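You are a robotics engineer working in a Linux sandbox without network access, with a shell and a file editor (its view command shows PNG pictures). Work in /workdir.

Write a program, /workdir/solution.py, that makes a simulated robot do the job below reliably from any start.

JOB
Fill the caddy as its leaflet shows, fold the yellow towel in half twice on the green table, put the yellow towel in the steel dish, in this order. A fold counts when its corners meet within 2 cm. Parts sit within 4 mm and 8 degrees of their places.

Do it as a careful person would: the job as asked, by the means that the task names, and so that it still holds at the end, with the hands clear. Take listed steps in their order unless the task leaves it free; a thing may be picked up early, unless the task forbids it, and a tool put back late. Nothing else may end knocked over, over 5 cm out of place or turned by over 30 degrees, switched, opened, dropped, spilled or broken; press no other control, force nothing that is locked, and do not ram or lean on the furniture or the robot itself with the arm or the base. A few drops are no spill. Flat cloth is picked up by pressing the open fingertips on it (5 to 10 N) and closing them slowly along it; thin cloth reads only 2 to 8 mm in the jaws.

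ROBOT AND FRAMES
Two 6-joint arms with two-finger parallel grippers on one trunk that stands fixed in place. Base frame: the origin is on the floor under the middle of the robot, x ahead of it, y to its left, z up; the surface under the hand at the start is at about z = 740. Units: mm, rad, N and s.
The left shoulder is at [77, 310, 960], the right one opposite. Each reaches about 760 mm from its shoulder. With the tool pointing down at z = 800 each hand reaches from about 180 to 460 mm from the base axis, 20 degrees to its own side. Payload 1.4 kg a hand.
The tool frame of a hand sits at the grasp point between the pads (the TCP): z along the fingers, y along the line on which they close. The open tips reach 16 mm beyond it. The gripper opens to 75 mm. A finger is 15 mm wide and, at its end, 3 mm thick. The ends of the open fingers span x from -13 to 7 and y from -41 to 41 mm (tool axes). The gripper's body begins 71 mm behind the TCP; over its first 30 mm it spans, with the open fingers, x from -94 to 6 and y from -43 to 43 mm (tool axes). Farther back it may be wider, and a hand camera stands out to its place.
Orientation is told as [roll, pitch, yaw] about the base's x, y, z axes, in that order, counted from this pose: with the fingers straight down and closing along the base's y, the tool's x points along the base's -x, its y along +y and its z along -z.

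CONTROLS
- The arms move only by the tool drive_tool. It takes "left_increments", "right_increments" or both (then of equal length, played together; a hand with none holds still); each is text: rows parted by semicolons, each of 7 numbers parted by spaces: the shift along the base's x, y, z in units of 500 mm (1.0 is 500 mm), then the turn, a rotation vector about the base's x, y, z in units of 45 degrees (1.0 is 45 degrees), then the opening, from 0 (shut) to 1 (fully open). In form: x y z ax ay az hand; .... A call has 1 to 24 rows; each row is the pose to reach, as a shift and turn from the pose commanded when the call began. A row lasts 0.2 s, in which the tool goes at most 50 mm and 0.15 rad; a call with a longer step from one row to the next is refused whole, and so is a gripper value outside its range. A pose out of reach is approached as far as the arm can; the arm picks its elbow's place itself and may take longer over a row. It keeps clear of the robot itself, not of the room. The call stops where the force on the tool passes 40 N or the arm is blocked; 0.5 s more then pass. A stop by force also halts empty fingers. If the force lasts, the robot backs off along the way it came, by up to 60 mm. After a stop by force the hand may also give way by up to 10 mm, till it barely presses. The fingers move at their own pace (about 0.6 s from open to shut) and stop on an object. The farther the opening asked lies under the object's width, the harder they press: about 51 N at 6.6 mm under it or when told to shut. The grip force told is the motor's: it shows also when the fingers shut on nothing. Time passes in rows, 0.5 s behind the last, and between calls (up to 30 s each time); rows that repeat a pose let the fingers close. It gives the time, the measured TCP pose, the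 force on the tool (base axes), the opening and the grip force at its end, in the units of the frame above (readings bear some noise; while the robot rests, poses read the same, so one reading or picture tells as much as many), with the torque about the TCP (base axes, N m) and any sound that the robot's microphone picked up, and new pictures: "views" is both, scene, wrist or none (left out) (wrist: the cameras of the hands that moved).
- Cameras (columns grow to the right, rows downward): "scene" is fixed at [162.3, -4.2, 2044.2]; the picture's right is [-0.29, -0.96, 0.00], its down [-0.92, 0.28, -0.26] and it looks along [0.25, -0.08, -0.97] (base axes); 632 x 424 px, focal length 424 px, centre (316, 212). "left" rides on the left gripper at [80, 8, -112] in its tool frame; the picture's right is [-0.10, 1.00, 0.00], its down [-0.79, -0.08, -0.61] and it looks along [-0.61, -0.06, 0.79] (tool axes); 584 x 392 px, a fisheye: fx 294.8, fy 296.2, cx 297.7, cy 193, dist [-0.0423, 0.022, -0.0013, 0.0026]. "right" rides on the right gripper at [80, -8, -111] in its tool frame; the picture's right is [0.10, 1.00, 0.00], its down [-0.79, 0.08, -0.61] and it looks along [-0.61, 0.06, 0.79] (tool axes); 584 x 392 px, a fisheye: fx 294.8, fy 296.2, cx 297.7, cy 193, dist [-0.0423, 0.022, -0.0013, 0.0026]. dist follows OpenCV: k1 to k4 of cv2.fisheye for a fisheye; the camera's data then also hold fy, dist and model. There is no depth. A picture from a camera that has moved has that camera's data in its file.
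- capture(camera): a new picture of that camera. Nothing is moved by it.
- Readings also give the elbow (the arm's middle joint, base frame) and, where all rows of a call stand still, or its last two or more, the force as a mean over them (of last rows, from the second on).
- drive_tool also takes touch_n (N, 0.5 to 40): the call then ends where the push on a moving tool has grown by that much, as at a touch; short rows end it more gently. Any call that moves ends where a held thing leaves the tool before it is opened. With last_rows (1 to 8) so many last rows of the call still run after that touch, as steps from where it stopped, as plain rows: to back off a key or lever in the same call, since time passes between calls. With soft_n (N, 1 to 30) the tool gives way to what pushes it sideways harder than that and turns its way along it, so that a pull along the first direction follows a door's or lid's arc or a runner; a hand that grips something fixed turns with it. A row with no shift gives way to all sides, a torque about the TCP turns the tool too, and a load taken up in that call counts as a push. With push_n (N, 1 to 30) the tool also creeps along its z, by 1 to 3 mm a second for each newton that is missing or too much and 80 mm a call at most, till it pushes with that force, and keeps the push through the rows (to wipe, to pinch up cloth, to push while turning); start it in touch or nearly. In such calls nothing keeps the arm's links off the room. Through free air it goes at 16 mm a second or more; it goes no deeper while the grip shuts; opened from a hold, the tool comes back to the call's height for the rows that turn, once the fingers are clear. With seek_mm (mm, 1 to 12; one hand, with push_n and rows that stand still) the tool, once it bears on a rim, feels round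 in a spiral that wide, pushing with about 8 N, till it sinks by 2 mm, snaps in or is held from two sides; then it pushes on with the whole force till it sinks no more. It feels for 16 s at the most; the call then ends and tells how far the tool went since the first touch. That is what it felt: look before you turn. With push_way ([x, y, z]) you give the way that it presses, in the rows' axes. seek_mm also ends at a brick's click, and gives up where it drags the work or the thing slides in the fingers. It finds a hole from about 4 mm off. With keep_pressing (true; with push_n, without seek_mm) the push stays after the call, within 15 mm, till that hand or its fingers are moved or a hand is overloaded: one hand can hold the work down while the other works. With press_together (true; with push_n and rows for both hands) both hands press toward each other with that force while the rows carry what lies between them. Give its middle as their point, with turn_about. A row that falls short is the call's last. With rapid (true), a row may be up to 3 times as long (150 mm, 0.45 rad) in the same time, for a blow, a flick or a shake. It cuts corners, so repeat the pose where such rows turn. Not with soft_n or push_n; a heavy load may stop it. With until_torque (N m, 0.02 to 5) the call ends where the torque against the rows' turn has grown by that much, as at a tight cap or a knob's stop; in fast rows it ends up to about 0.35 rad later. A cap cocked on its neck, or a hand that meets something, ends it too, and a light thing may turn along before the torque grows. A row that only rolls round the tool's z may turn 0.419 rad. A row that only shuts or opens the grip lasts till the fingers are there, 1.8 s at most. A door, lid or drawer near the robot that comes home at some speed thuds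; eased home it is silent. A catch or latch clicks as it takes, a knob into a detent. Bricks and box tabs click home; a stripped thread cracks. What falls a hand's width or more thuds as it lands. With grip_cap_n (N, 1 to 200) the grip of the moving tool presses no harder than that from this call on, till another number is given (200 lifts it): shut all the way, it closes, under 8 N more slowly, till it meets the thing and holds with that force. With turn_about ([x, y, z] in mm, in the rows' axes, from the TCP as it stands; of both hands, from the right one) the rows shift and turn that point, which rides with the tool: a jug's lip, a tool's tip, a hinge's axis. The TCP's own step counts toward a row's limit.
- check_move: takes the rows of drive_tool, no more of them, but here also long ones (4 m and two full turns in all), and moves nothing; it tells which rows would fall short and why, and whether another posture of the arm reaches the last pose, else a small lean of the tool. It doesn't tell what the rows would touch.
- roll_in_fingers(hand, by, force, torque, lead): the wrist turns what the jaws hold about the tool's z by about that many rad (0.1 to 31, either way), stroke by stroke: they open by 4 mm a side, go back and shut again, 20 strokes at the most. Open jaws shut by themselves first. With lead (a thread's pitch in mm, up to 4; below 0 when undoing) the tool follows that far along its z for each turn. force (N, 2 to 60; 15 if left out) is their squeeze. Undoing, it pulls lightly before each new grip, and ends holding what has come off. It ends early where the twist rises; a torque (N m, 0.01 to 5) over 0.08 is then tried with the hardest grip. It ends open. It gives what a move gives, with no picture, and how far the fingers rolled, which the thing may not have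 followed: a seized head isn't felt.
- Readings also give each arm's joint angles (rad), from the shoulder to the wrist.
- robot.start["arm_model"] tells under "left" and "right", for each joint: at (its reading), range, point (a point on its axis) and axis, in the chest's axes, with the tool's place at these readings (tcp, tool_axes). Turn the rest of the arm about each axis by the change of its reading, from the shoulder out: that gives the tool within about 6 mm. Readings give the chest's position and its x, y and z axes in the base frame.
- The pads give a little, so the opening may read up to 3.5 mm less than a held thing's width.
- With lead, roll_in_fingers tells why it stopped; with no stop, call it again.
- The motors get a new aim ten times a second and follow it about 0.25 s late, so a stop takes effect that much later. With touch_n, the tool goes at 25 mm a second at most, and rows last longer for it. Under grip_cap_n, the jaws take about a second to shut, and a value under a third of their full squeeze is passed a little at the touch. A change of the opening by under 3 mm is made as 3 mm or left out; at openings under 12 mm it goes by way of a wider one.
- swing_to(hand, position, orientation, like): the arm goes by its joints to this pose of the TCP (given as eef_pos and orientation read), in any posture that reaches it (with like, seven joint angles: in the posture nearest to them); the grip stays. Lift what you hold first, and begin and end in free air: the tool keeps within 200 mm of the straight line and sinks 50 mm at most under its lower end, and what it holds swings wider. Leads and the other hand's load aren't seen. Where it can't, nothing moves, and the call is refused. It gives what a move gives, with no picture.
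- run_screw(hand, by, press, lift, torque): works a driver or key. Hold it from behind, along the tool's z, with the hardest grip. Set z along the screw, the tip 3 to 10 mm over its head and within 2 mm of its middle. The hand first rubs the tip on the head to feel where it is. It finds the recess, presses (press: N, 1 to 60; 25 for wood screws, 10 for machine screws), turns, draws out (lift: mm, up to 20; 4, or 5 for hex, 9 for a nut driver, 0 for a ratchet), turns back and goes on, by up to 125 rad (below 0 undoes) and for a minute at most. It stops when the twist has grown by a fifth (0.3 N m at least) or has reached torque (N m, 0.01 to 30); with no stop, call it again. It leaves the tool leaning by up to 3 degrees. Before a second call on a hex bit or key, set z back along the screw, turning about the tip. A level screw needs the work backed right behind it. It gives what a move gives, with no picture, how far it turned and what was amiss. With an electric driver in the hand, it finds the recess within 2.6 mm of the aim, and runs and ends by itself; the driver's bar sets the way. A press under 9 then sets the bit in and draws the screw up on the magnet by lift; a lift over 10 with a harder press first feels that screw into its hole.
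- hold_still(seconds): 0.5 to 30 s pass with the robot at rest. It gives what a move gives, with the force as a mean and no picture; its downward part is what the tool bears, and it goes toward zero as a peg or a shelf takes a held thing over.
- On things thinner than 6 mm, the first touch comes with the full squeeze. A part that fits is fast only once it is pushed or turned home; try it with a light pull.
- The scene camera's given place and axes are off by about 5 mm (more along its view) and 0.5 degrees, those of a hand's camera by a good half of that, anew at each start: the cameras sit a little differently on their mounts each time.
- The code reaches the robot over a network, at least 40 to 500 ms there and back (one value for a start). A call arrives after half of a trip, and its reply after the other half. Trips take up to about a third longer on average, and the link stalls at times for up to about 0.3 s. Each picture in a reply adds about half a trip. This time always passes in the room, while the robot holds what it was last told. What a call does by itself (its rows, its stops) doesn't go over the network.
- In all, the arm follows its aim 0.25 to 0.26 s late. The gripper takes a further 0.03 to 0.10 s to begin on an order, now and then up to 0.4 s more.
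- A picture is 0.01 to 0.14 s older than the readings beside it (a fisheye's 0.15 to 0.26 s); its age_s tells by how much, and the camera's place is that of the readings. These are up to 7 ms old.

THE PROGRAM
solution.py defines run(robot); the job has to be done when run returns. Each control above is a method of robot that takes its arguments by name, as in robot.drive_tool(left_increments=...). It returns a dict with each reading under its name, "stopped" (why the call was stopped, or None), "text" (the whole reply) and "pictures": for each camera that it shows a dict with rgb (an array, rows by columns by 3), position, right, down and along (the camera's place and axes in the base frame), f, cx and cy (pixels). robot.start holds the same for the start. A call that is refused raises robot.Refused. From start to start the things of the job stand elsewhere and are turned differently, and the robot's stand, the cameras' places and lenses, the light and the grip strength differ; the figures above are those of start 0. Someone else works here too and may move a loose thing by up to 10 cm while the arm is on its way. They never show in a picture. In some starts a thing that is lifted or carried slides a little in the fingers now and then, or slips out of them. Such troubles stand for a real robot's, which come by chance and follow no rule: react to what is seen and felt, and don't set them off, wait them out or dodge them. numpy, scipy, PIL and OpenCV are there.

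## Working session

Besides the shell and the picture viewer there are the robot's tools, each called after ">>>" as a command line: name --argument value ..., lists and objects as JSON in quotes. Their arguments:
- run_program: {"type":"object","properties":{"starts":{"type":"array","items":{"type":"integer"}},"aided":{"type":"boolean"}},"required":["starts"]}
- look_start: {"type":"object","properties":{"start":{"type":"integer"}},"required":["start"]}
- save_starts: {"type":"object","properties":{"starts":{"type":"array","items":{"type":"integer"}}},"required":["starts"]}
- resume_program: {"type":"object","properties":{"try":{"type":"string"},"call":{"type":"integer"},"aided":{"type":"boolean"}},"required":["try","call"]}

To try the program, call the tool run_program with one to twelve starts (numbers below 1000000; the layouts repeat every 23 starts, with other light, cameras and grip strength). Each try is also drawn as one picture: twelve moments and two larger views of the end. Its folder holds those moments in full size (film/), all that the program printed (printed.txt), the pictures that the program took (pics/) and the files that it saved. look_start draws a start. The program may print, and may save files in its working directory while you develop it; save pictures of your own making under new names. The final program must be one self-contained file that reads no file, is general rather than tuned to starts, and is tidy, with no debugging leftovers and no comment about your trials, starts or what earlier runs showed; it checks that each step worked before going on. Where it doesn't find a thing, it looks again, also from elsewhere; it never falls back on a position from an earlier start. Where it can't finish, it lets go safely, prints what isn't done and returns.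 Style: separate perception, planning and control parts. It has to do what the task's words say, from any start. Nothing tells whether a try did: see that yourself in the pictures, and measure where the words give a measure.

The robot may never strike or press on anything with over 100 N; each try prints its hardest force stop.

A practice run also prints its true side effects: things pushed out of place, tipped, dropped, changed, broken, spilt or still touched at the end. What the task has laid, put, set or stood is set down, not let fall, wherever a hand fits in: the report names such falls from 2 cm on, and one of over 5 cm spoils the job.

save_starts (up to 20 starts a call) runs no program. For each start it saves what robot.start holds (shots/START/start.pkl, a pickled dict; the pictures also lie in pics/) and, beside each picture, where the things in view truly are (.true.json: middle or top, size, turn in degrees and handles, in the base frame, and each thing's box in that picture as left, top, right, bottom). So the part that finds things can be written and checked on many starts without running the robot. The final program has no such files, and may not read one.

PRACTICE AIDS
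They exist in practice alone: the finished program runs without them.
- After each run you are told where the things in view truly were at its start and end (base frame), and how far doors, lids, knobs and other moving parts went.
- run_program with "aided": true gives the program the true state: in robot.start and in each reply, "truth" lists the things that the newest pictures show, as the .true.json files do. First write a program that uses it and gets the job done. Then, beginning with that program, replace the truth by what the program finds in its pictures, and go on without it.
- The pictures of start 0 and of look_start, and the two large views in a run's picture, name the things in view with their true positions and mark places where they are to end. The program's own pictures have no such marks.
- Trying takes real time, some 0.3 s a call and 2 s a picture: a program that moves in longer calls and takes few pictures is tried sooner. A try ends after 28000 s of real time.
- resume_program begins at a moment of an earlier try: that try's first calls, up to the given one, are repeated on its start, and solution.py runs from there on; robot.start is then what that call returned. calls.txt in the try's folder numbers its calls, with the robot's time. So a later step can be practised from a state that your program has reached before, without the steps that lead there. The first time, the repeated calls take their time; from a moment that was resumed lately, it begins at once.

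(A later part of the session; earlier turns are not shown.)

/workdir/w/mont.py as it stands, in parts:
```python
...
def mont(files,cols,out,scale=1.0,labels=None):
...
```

View /workdir/w/a.png

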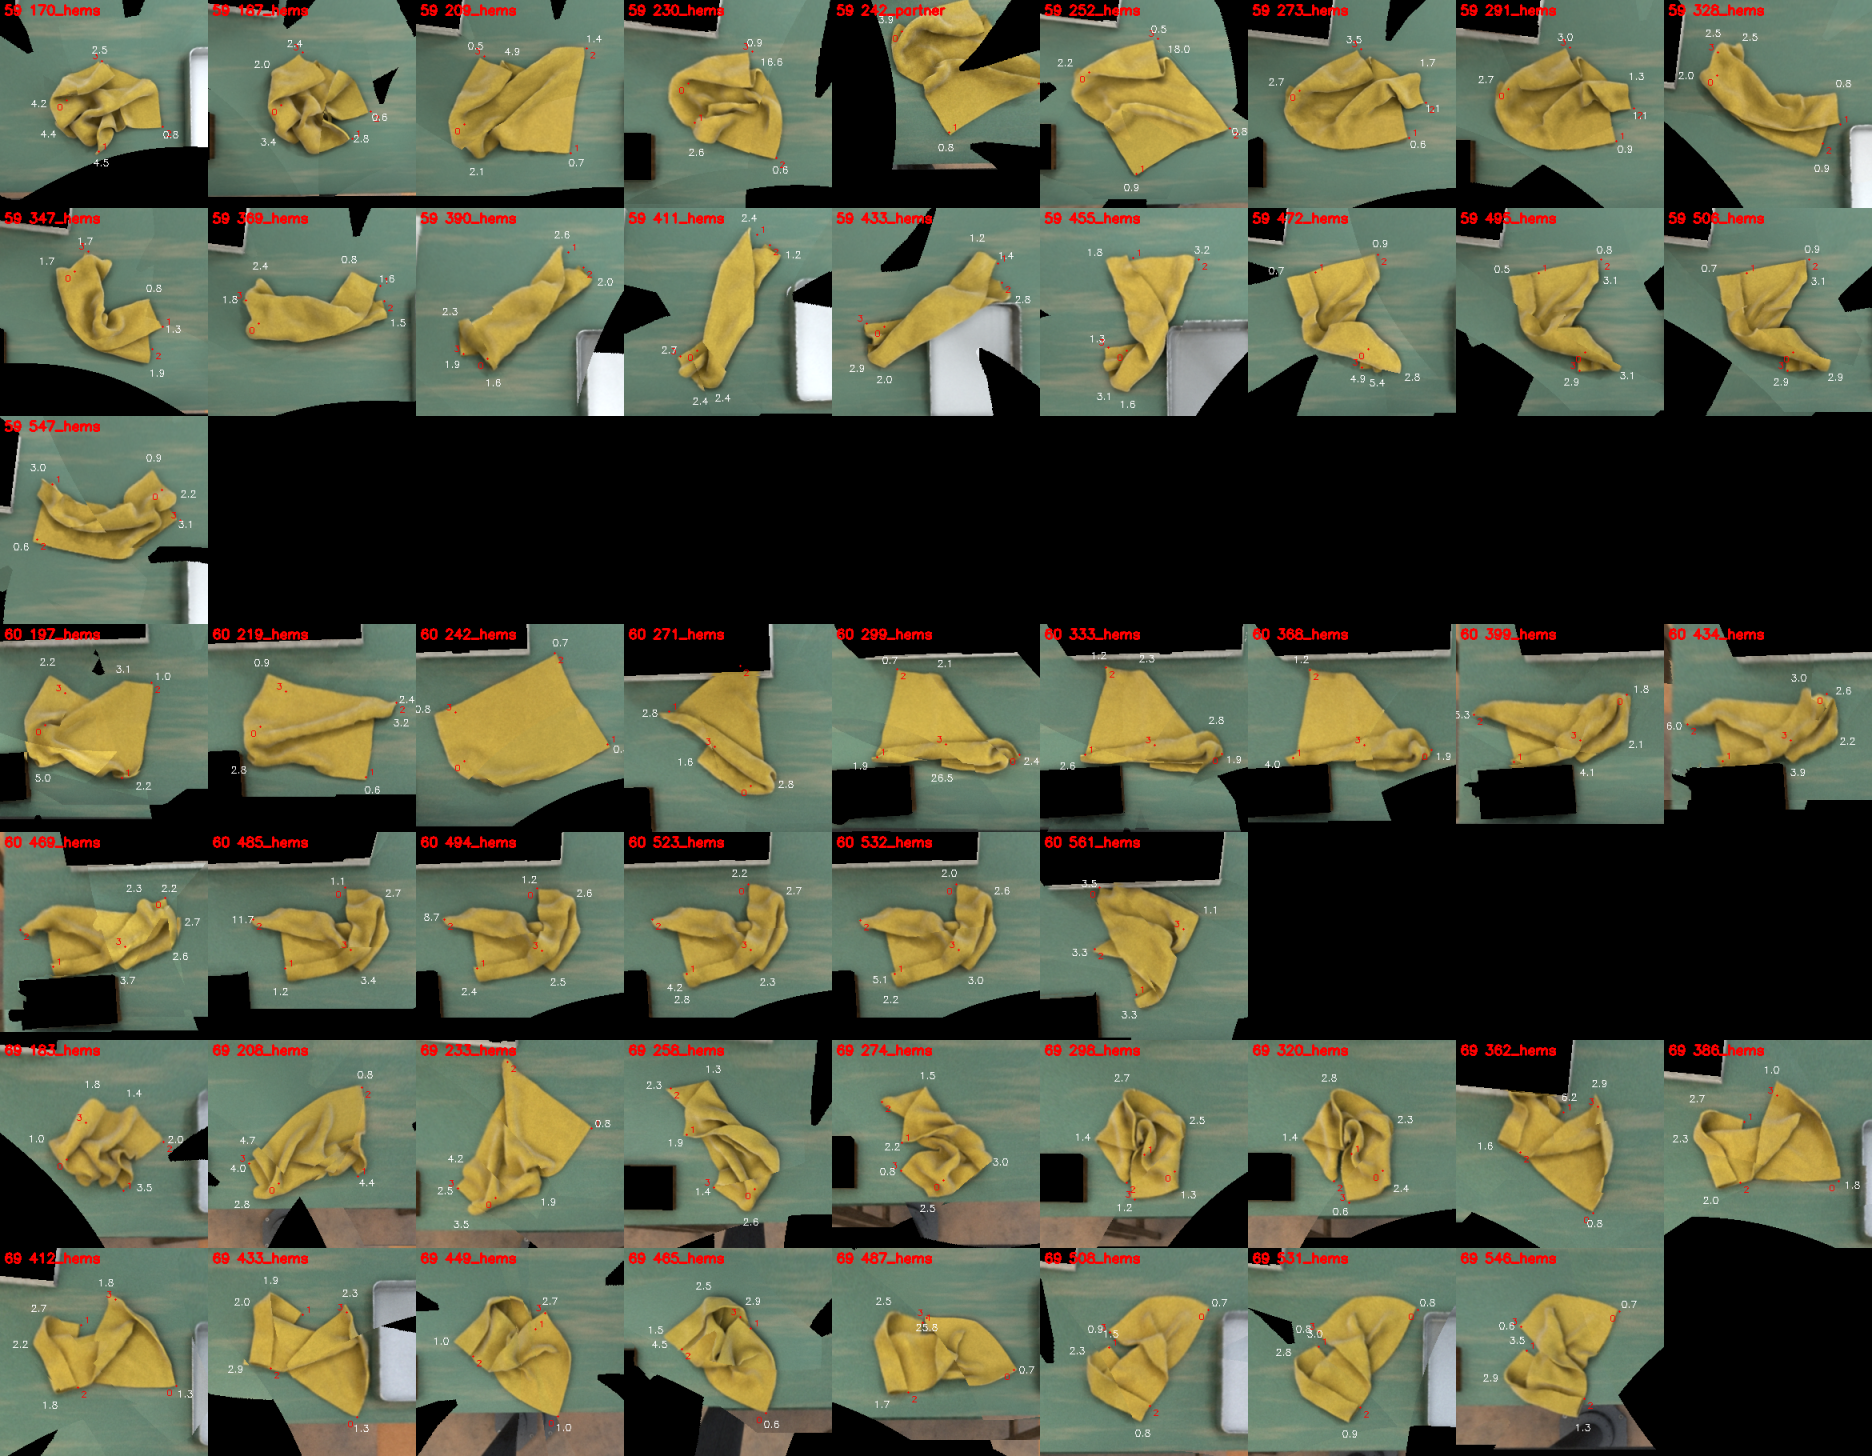

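```bash
cd /workdir; for s in 58 61 62 64 65 66 67 68; do echo "--- $s"; awk '/ == four/{f=1} f' runs/062_start$s/dbg.txt | grep -E "== four|stow|edge|pinch|lifted|over|laid|pressed|opened|rect|dish" | head -13 | cut -c1-190 | sed 's/array//g; s/  */ /g'; done
```

```text
--- 58
378 == four 2310[325,-232,743] [16,-8,4] [-1,0,9] [19,15,33] max 25
388 rect four 2310[325,-232,743] [16,-8,4] [-1,0,9] [19,15,33] max 25 2 (([ 443.4, -151. , 743. ]), 0.03, ([206.3, 151.2]), 7)
394 dish [ 418. -626.2 755. ] [ 417.5 -626.8 755. ]
394 stow -1.0 -0.0 [0.25, 0.1, 0.1, 0.1, 0.35, 0.35]
397 edge right [-0.3 -0. 0. ]
403 pinch right 70.0 14.0 tilt 10.81 width 11.5
405 pinched four 3210[337,-225,744] [-8,14,9] [-11,11,26] [42,3,70] max 53 tips [ 386. -149. 763.]
408 lifted four 3120[382,-207,971] [4,-26,1] [2,-1,10] [57,-18,56] max 60 tips [ 452. -151. 982.]
413 over four 1320[329,-552,970] [5,-28,1] [1,-22,14] [-76,-12,55] max 82 tips [ 302. -625. 983.]
416 laid four 1230[488,-550,765] [8,-29,5] [20,-49,18] [-42,-14,66] max 70 tips [ 476. -627. 793.]
420 pressed four 2130[505,-573,747] [-15,30,3] [12,-32,3] [-53,10,57] max 77 tips
422 opened four 1230[469,-533,747] [21,-27,0] [40,-49,5] [15,-37,34] max 63 tips
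428 rect four 1230[454,-533,747] [18,-16,1] [36,-21,4] [9,-18,40] max 42 2 (([ 424.9, -631. , 750. ]), 0.4, ([195.2, 163. ]), 12)
--- 61
571 == four 3210[329,-205,743] [3,-2,5] [0,-8,13] [3,6,23] max 15
581 rect four 3210[329,-205,743] [3,-2,5] [0,-8,13] [3,6,23] max 15 2 (([ 412.1, -125.9, 743. ]), 0.1, ([200.2, 146.8]), 3)
588 dish [ 385.8 -487.2 755. ] [ 386.7 -483.7 755. ]
588 stow 1.0 0.0 [0.25, 0.15, 0.0, 0.0, 0.0, 0.0]
591 edge right [-1.5 -0.2 0. ]
596 pinch right 70.0 14.0 tilt 12.21 width 14.6
598 pinched four 3210[327,-179,751] [9,-14,11] [16,-22,39] [25,-13,39] max 28 tips [ 353. -130. 764.]
601 lifted four 3210[414,-179,967] [3,-9,9] [11,-17,31] [17,-6,36] max 21 tips [ 433. -123. 977.]
604 over four 3210[467,-534,975] [1,-7,11] [8,-15,35] [16,-4,38] max 17 tips [ 498. -485. 978.]
607 laid four 3210[298,-517,776] [20,-28,14] [23,-29,41] [35,-21,45] max 41 tips [ 338. -482. 786.]
611 pressed four 3210[285,-519,755] [18,-26,5] [20,-27,35] [32,-19,40] max 37 tips
612 opened four 3210[292,-533,747] [14,-22,0] [0,-27,5] [-1,-13,11] max 27 tips
616 rect four 3210[292,-533,747] [13,-23,0] [-2,-27,5] [-2,-13,11] max 27 2 (([ 386.2, -485.2, 750. ]), 0.01, ([203.7, 153.9]), 4)
--- 62
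540 == four 0123[295,-183,743] [3,0,8] [-6,4,13] [12,18,25] max 23
550 rect four 0123[295,-183,743] [3,0,8] [-6,4,13] [12,18,25] max 23 2 (([ 385.7, -111.2, 743. ]), -0.01, ([197.5, 147.1]), 5)
556 dish [ 432.7 -443.3 755. ] [ 435. -444.2 755. ]
556 stow 1.0 0.0 [0.3, 0.2, 0.0, 0.0, 0.0, 0.0]
559 edge right [ 0.9 -0. 0. ]
565 pinch right 70.0 14.0 tilt 38.38 width 12.9
567 pinched four 0132[335,-179,762] [-6,-2,11] [3,19,40] [-9,5,48] max 23 tips [ 332. -107. 768.]
570 lifted four 0132[410,-177,969] [-5,-2,12] [4,19,40] [-8,5,48] max 23 tips [ 408. -109. 975.]
573 over four 0132[534,-495,1014] [-5,6,12] [7,39,22] [-7,38,35] max 40 tips [ 543. -447. 973.]
576 laid four 0132[396,-498,826] [-2,6,15] [12,38,22] [3,35,39] max 40 tips [ 392. -442. 786.]
580 pressed four 0132[378,-497,802] [-2,6,15] [13,38,22] [4,36,39] max 40 tips
581 opened four 0123[313,-496,751] [-4,8,1] [-5,12,6] [14,25,21] max 29 tips
588 rect four 0123[313,-496,750] [-4,7,1] [-6,11,6] [13,25,21] max 28 2 (([ 406.2, -472.9, 750. ]), -0.55, ([194., 156.]), 15)
--- 64
543 == four 2301[300,-181,743] [-10,0,7] [-10,8,15] [10,14,24] max 25
553 rect four 2301[300,-181,743] [-10,0,7] [-10,8,15] [10,14,24] max 25 2 (([ 403.4, -118.7, 743. ]), -0.12, ([211.8, 148.1]), 5)
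559 dish [ 400. -428.2 755. ] [ 400.9 -427.4 755. ]
559 stow -1.0 -0.0 [0.1, 0.0, 0.0, 0.0, 0.0, 0.0]
562 edge right [-1.9 0.2 0. ]
567 pinch right 70.0 14.0 tilt 10.81 width 8.0
571 pressed four 2301[302,-160,743] [-10,6,11] [-11,13,25] [25,9,50] max 37 tips
572 opened four 2301[312,-165,743] [-10,1,9] [-14,3,18] [8,6,32] max 23 tips
576 edge right [ 2.5 -0.3 0. ]
581 pinch right 75.0 17.0 tilt 10.08 width 8.8
585 pressed four 2301[302,-165,748] [-4,9,17] [-6,25,29] [26,9,49] max 36 tips
586 opened four 2301[308,-169,743] [-8,-1,5] [-20,8,9] [3,5,24] max 24 tips
591 rect four 2301[305,-175,743] [-9,-2,5] [-21,7,9] [2,6,24] max 23 2 (([ 406.1, -125. , 743. ]), -0.18, ([211.3, 147.8]), 7)
--- 65
300 == four 3210[313,-209,743] [2,1,6] [7,-11,8] [1,6,29] max 18
310 rect four 3210[313,-209,743] [2,1,6] [7,-11,8] [1,6,29] max 18 2 (([ 397.2, -124.3, 743. ]), 0.22, ([203.5, 150.9]), 6)
316 dish [ 390.8 -390. 755. ] [ 388.9 -386.4 755. ]
316 stow 1.0 0.0 [0.2, 0.05, 0.0, 0.0, 0.0, 0.0]
319 edge right [-0.8 -0.2 0. ]
325 pinch right 70.0 14.0 tilt 10.81 width 10.9
327 pinched four 3210[307,-184,743] [6,-10,27] [8,-22,28] [24,-19,48] max 31 tips [ 336. -133. 763.]
330 lifted four 3210[369,-157,963] [22,-26,16] [26,-40,18] [36,-32,41] max 48 tips [ 410. -118. 978.]
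333 over four 3210[455,-413,965] [18,-27,14] [20,-43,16] [32,-36,44] max 48 tips [ 500. -383. 980.]
336 laid four 3210[296,-413,767] [19,-35,14] [16,-46,20] [33,-43,51] max 54 tips [ 340. -387. 787.]
340 pressed four 3120[285,-427,747] [16,-30,4] [18,-20,4] [28,-30,48] max 40 tips
341 opened four 3210[288,-447,747] [22,-17,0] [19,-27,1] [5,-10,13] max 33 tips
345 rect four 3210[288,-447,747] [24,-15,0] [21,-25,1] [6,-9,12] max 33 2 (([ 386.3, -388.1, 750. ]), 0.15, ([209.3, 152.5]), 6)
--- 66
369 == four 3210[297,-185,743] [-1,0,6] [-2,-10,9] [2,20,21] max 30
379 rect four 3210[297,-185,743] [-1,0,6] [-2,-10,9] [2,20,21] max 30 2 (([ 388.6, -112.9, 743. ]), 0.03, ([200.3, 152.1]), 4)
385 dish [ 390. -532.4 755. ] [ 386.7 -532.5 755. ]
385 stow 1.0 0.0 [0.35, 0.25, 0.05, 0.0, 0.0, 0.0]
388 edge right [-1.2 -0. 0. ]
394 pinch right 70.0 14.0 tilt 17.82 width 12.4
396 pinched four 3210[306,-164,761] [23,-14,3] [15,-23,13] [23,2,33] max 27 tips [ 330. -108. 765.]
399 lifted four 3210[384,-165,963] [23,-12,10] [15,-20,20] [22,5,41] max 26 tips [ 408. -107. 975.]
403 over four 3210[462,-577,983] [22,-13,13] [14,-16,26] [20,15,35] max 32 tips [ 493. -525. 975.]
406 laid four 3210[313,-589,795] [22,-13,7] [21,-18,20] [29,12,32] max 31 tips [ 341. -535. 786.]
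410 pressed four 3210[293,-586,771] [24,-15,6] [23,-20,19] [33,11,31] max 34 tips
411 opened four 3210[268,-602,747] [12,-1,5] [7,-10,9] [8,21,21] max 31 tips
418 rect four 3210[267,-604,747] [12,-1,5] [7,-9,10] [8,22,19] max 31 2 (([ 364.6, -542.4, 750. ]), -0.08, ([198.4, 149.4]), 9)
--- 67
328 == four 3210[296,-189,744] [6,-4,3] [2,-4,9] [8,10,24] max 15
338 rect four 3210[296,-189,744] [6,-4,3] [2,-4,9] [8,10,24] max 15 2 (([ 384.8, -122.1, 743. ]), -0.03, ([200.3, 149.5]), 3)
344 dish [ 383.5 -537. 755. ] [ 383.6 -537.4 755. ]
344 stow 1.0 0.0 [0.35, 0.25, 0.05, 0.0, 0.0, 0.0]
347 edge right [-0.1 0. 0. ]
353 pinch right 70.0 14.0 tilt 25.11 width 10.6
355 pinched four 3210[296,-167,759] [20,-15,1] [28,-24,14] [37,-13,48] max 40 tips [ 325. -116. 766.]
358 lifted four 2310[391,-184,969] [-21,15,2] [7,-9,14] [17,1,48] max 41 tips [ 400. -119. 976.]
361 over four 3210[456,-577,993] [16,-17,7] [26,-21,23] [32,5,49] max 33 tips [ 492. -542. 975.]
364 laid four 3210[310,-578,804] [17,-14,3] [30,-20,20] [43,3,44] max 43 tips [ 338. -535. 786.]
368 pressed four 3210[292,-579,782] [17,-14,3] [31,-20,19] [44,3,43] max 44 tips
369 opened four 3120[272,-596,747] [-1,-2,5] [13,-9,5] [3,13,26] max 24 tips
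376 rect four 3120[271,-597,747] [-1,-2,5] [14,-8,5] [3,14,27] max 25 2 (([ 364.8, -551.6, 750. ]), -0.23, ([202.5, 147.7]), 7)
--- 68
439 == four 2301[306,-166,743] [4,-2,6] [6,-9,12] [7,7,30] max 16
449 rect four 2301[306,-166,743] [4,-2,6] [6,-9,12] [7,7,30] max 16 2 (([ 405.4, -118.8, 743. ]), -0.18, ([205.2, 149.9]), 7)
455 dish [ 387.9 -539. 755. ] [ 383.6 -534.3 755. ]
455 stow -1.0 -0.0 [0.05, 0.0, 0.0, 0.0, 0.0, 0.0]
458 edge right [-3.4 0.6 0. ]
463 pinch right 70.0 14.0 tilt 10.81 width 9.0
465 pinched four 2301[307,-147,765] [4,-14,11] [3,-15,25] [27,-7,44] max 28 tips [ 344. -103. 762.]
468 lifted four 2301[391,-163,978] [-2,-12,16] [1,-14,32] [23,-3,55] max 26 tips [ 420. -116. 981.]
472 over four 2301[294,-474,978] [-8,9,17] [-12,14,33] [-28,-5,54] max 28 tips [ 268. -536. 980.]
475 laid four 2301[456,-471,784] [-6,9,21] [-6,13,38] [-23,-7,61] max 27 tips [ 433. -532. 789.]
479 pressed four 2301[478,-475,755] [3,8,20] [3,10,43] [-19,-2,63] max 25 tips
480 opened four 2301[471,-473,747] [8,12,3] [20,17,7] [42,1,14] max 42 tips
484 rect four 2301[472,-472,747] [9,12,3] [22,14,8] [42,-4,15] max 42 2 (([ 404.8, -534.8, 750. ]), -0.05, ([204.3, 158.7]), 10)
```

```bash
cd /workdir; cat w/pics.py; python w/pics.py 062_start65 300 346 4 0.8 right
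```

```text
import sys,glob; sys.path.insert(0,'/workdir/src'); sys.path.insert(0,'/workdir/w')
import dev,cv2; from mont import mont
# usage: pics.py run[,run..] from to [cols] [scale] [cams]
runs=sys.argv[1].split(','); a,b=int(sys.argv[2]),int(sys.argv[3]); cols=int(sys.argv[4]) if len(sys.argv)>4 else 4; sc=float(sys.argv[5]) if len(sys.argv)>5 else .75
cams=sys.argv[6] if len(sys.argv)>6 else 'slr'
ims=[];lab=[]
for run in runs:
  for n,name,kw,r in dev.load(f'/workdir/runs/{run}/log.pkl',False):
    if a<=n<=b:
        for c,p in r['pictures'].items():
            if c[0] in cams: ims.append(cv2.imdecode(p['rgb'],1)[...,::-1].copy()); lab.append(f'{run[-7:]} {n}{c[0]}')
mont(ims,cols,'/workdir/w/a.png',scale=sc,labels=lab); print(len(ims))
12
```

View /workdir/w/a.png

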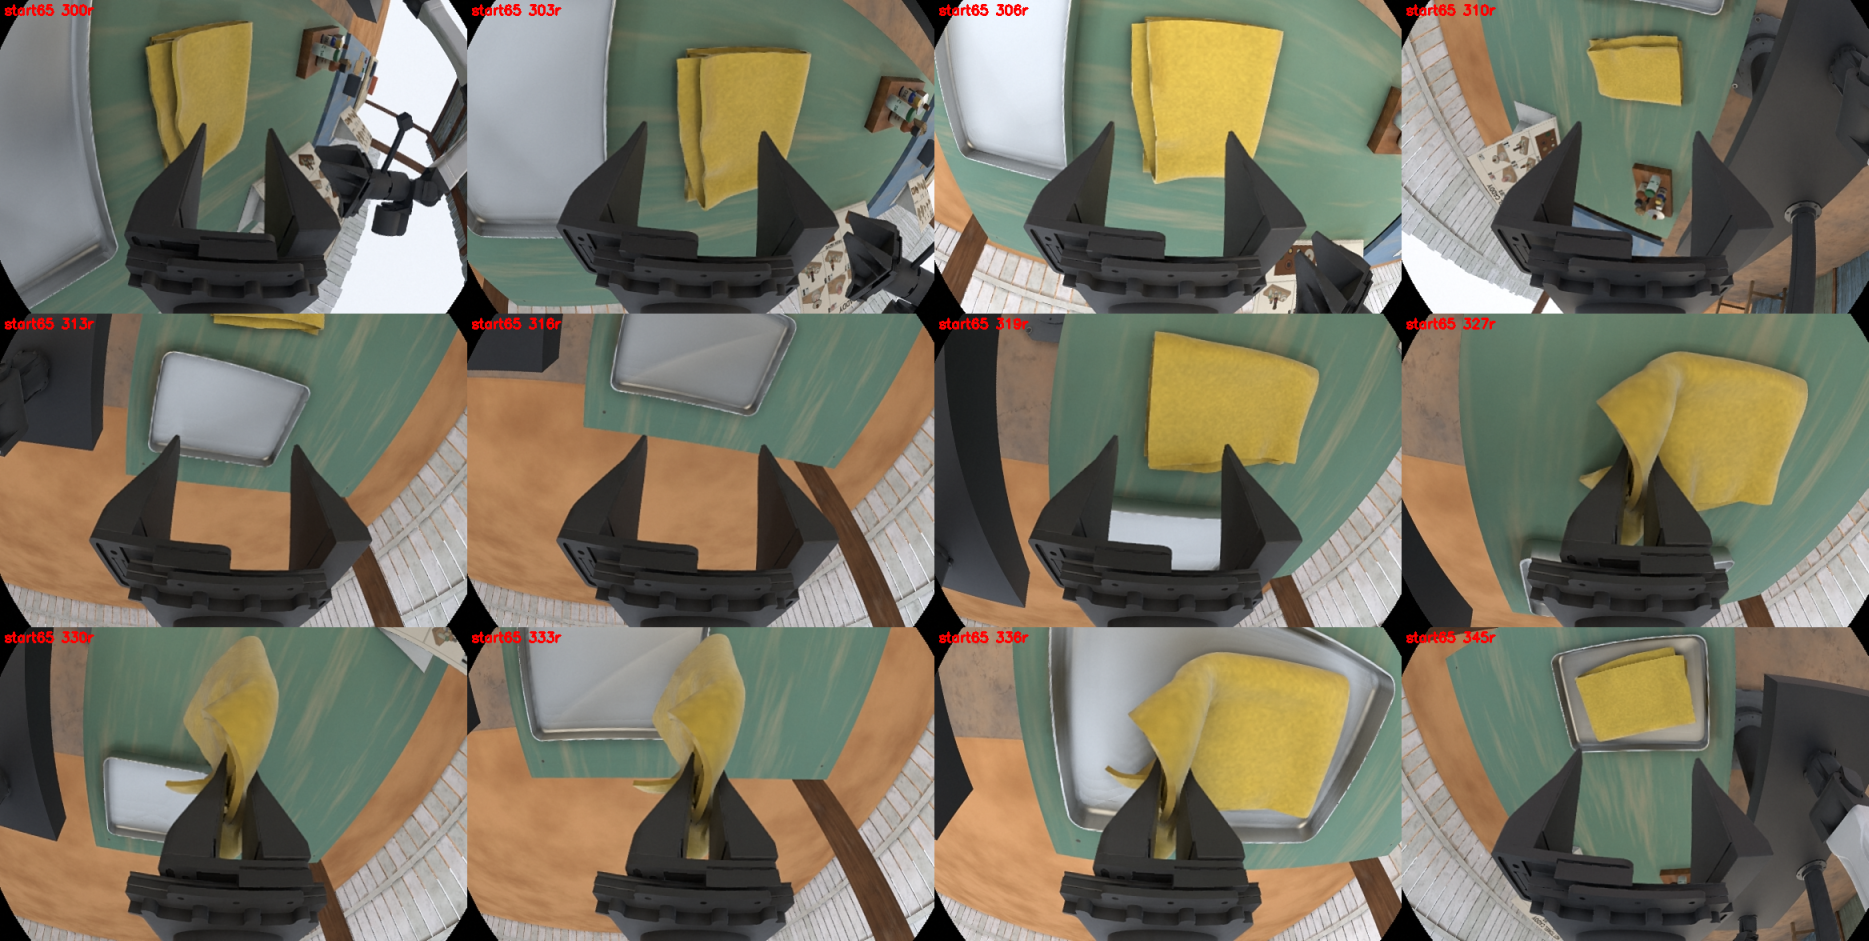

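```bash
cd /workdir; python - <<'E'
import sys,glob; sys.path.insert(0,'/workdir/w'); from mont import mont
import numpy as np
ims=[];lab=[]
for s,n in ((58,3),(65,3),(66,3),(67,1),(61,20),(62,14),(63,6),(64,12),(68,8)):
    f=[x for x in sorted(glob.glob(f'/workdir/runs/062_start{s}/top_*.png')) if 'rect' not in x][:n]
    ims+=f; lab+=[f'{s} '+x.split('top_')[-1][:-4] for x in f]
mont(ims,10,'/workdir/w/a.png',scale=.73,labels=lab)
E
for s in 59 60 61 62 64 68 69; do echo "--- $s"; awk '/saved caddy/{f=1} f' runs/062_start$s/dbg.txt | grep -E " (drag|haul|pair|partner|TROUBLE|site|cut) " | head -9 | sed 's/array//g; s/  */ /g; s/ 743\. *\]/]/g; s/\.[0-9]\b//g' | cut -c1-130; done
```

```text
--- 59
170 haul right [ 364 -221 766. ] [370. -70. 766.]
175 cut stopped in row 7 (right hand): the held thing left the tool; the commanded pose is now the measured one []
187 drag right behind -1 [ 351 -232] 0 [ 546 -303 762] 0.27 None
209 drag right behind 1 [ 297. -274] 0.67 [409 54 762. ] 0.17 None
230 drag right behind 1 [ 286 -145] 0.55 [ 342 -250 800. ] 56.23 [295 -13]
242 partner [[477, 69], [224, -49], [347, -272], [561, -102]] [295 -13] (([216, -46,]), 0)
242 TROUBLE the left hand cannot reach the towel's corner
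252 drag right behind -1 [ 337 -277] 0.79 [ 465 -211 762. ] 0.17 None
273 pair [(([ 358, -199,]), 0, -1), (([ 524, -230,]), 1, -1)]
--- 60
197 drag right behind -1 [ 460 -155] 1.01 [ 408 -213 762. ] 0.17 None
219 drag right behind 1 [ 225 -147] 0.65 [ 340 -321 762. ] 0.17 None
242 drag right behind -1 [ 334 -343] 0.45 [460 110 761] 1.34 None
271 drag right ahead -1 [470 134] 2.76 [324 234 762] 1.35 None
299 pair [(([527, 198,]), 0, -1), (([ 307, -108,]), 2, -1)]
316 TROUBLE there is no room to lay the towel out
333 pair [(([301. , 266,]), 2, -0), (([316, -95. ,]), 1, 0)]
351 TROUBLE there is no room to lay the towel out
368 drag left behind 1 [531 211] 1.17 [377. 381. 762.] 0.17 None
--- 61
178 drag right behind -1 [ 473 -286.] 1.54 [ 677 -269 761] 0 None
201 pair [(([ 355, -118,]), 1, 1), (([ 709, -305,]), 1, 0)]
244 drag right behind 1 [ 461 -185] 0 [ 608. -357 763] 0.47 None
266 drag right behind 1 [ 566 -392] 1.13 [473 47 761] 0.95 None
269 TROUBLE the right hand cannot reach the towel's corner
275 haul right [ 589 -187 767] [363 -71 767]
294 drag right behind -1 [ 332 -263] 1.03 [ 559 -294 762] 0.32 None
316 haul right [ 430 -128 766. ] [370. -70. 766.]
322 cut stopped in row 8 (right hand): the held thing left the tool; the commanded pose is now the measured one []
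--- 62
181 drag right behind -1 [ 482 -305] 1.45 [ 709 -309 761. ] 1.75 None
206 drag right behind 1 [ 463 -328] 0.93 [474 110. 761] 1.51 None
209 TROUBLE the towel's corner is not where it was
215 pair [(([549, -21,]), 1, -0), (([ 464, -334,]), 1, 1)]
218 TROUBLE the towel's corner is not where it was
224 pair [(([ 431, -138,]), 1, -0), (([ 465, -333. ,]), 1, 1)]
227 TROUBLE the towel's corner is not where it was
233 haul right [ 579 -201 767. ] [371 -70 767. ]
249 drag right behind 1 [ 340. -229] 0.79 [ 567 -306 762. ] 0.47 None
--- 64
161 drag right behind -1 [ 550 -226] 1.24 [ 691 -275 760] 2.05 None
176 cut stopped in row 2 (right hand): the force on the tool passed its limit at 40 N (the readings are from after the stop); the 
185 drag right ahead 1 [ 444 -250] 0.73 [489 126 761] 2.34 None
209 drag right behind 1 [ 429 -129.] 1.55 [ 623 -251. 762] 0 None
234 drag right behind 1 [ 410. -134] 1.22 [ 498 -256 822. ] 72.11 [397 -34]
247 partner [[481, 14], [488, -239], [716, -296], [612, -71]] [397 -34] None
251 partner [[481, 14], [488, -239], [716, -296], [612, -71]] [397 -34] None
251 TROUBLE the hem's other corner does not lie free
261 pair [(([479, 26. ,]), 1, -0), (([ 477, -294,]), 1, 0)]
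--- 68
185 drag right ahead 1 [ 516 -380] 1.62 [ 668 -465 760] 2.15 None
210 pair [(([ 420, -215. ,]), 1, -0), (([ 468. , -421,]), 1, -0)]
221 TROUBLE the left hand cannot reach the towel's corner
232 haul right [ 572 -308 767. ] [365 -69 767. ]
248 drag right behind -1 [ 512 -233] 1.03 [ 670 -128 761] 1.17 None
272 drag right ahead 1 [ 469 -254] 0.68 [437 124 762] 1.52 None
297 drag right behind 1 [ 356 -116] 0 [ 448 -193. 800. ] 74.99 [289 -8]
310 partner [[449, 121], [322, 17], [475, -189], [508, -6]] [289 -8] (([293, -4,]), 1)
318 site [320. -70.] 0
--- 69
183 drag right behind 1 [488 -66] 1.02 [300 24 762. ] 0.17 None
208 drag right behind -1 [ 560 -227] 0.82 [652. -69 761] 1.29 None
233 drag right behind -1 [ 511 -273] 0.79 [475. 110 761] 1.35 None
249 cut None ["right hand out of reach, approached as far as the arm can: row 7 (row 7: the arm can't take that pose from this pos
258 haul right [445 21 766] [379 -72 766]
274 drag right behind -1 [538 -12] 1.48 [535 160 757] 4.13 None
289 cut None ['right hand out of reach, approached as far as the arm can: row 8 (row 8: the arm is stretched; short by 4 mm and 0 
298 pair [(([569, 55. ,]), 2, -0), (([319, -72,]), 1, -1)]
309 TROUBLE the towel's corner is not where it was
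```

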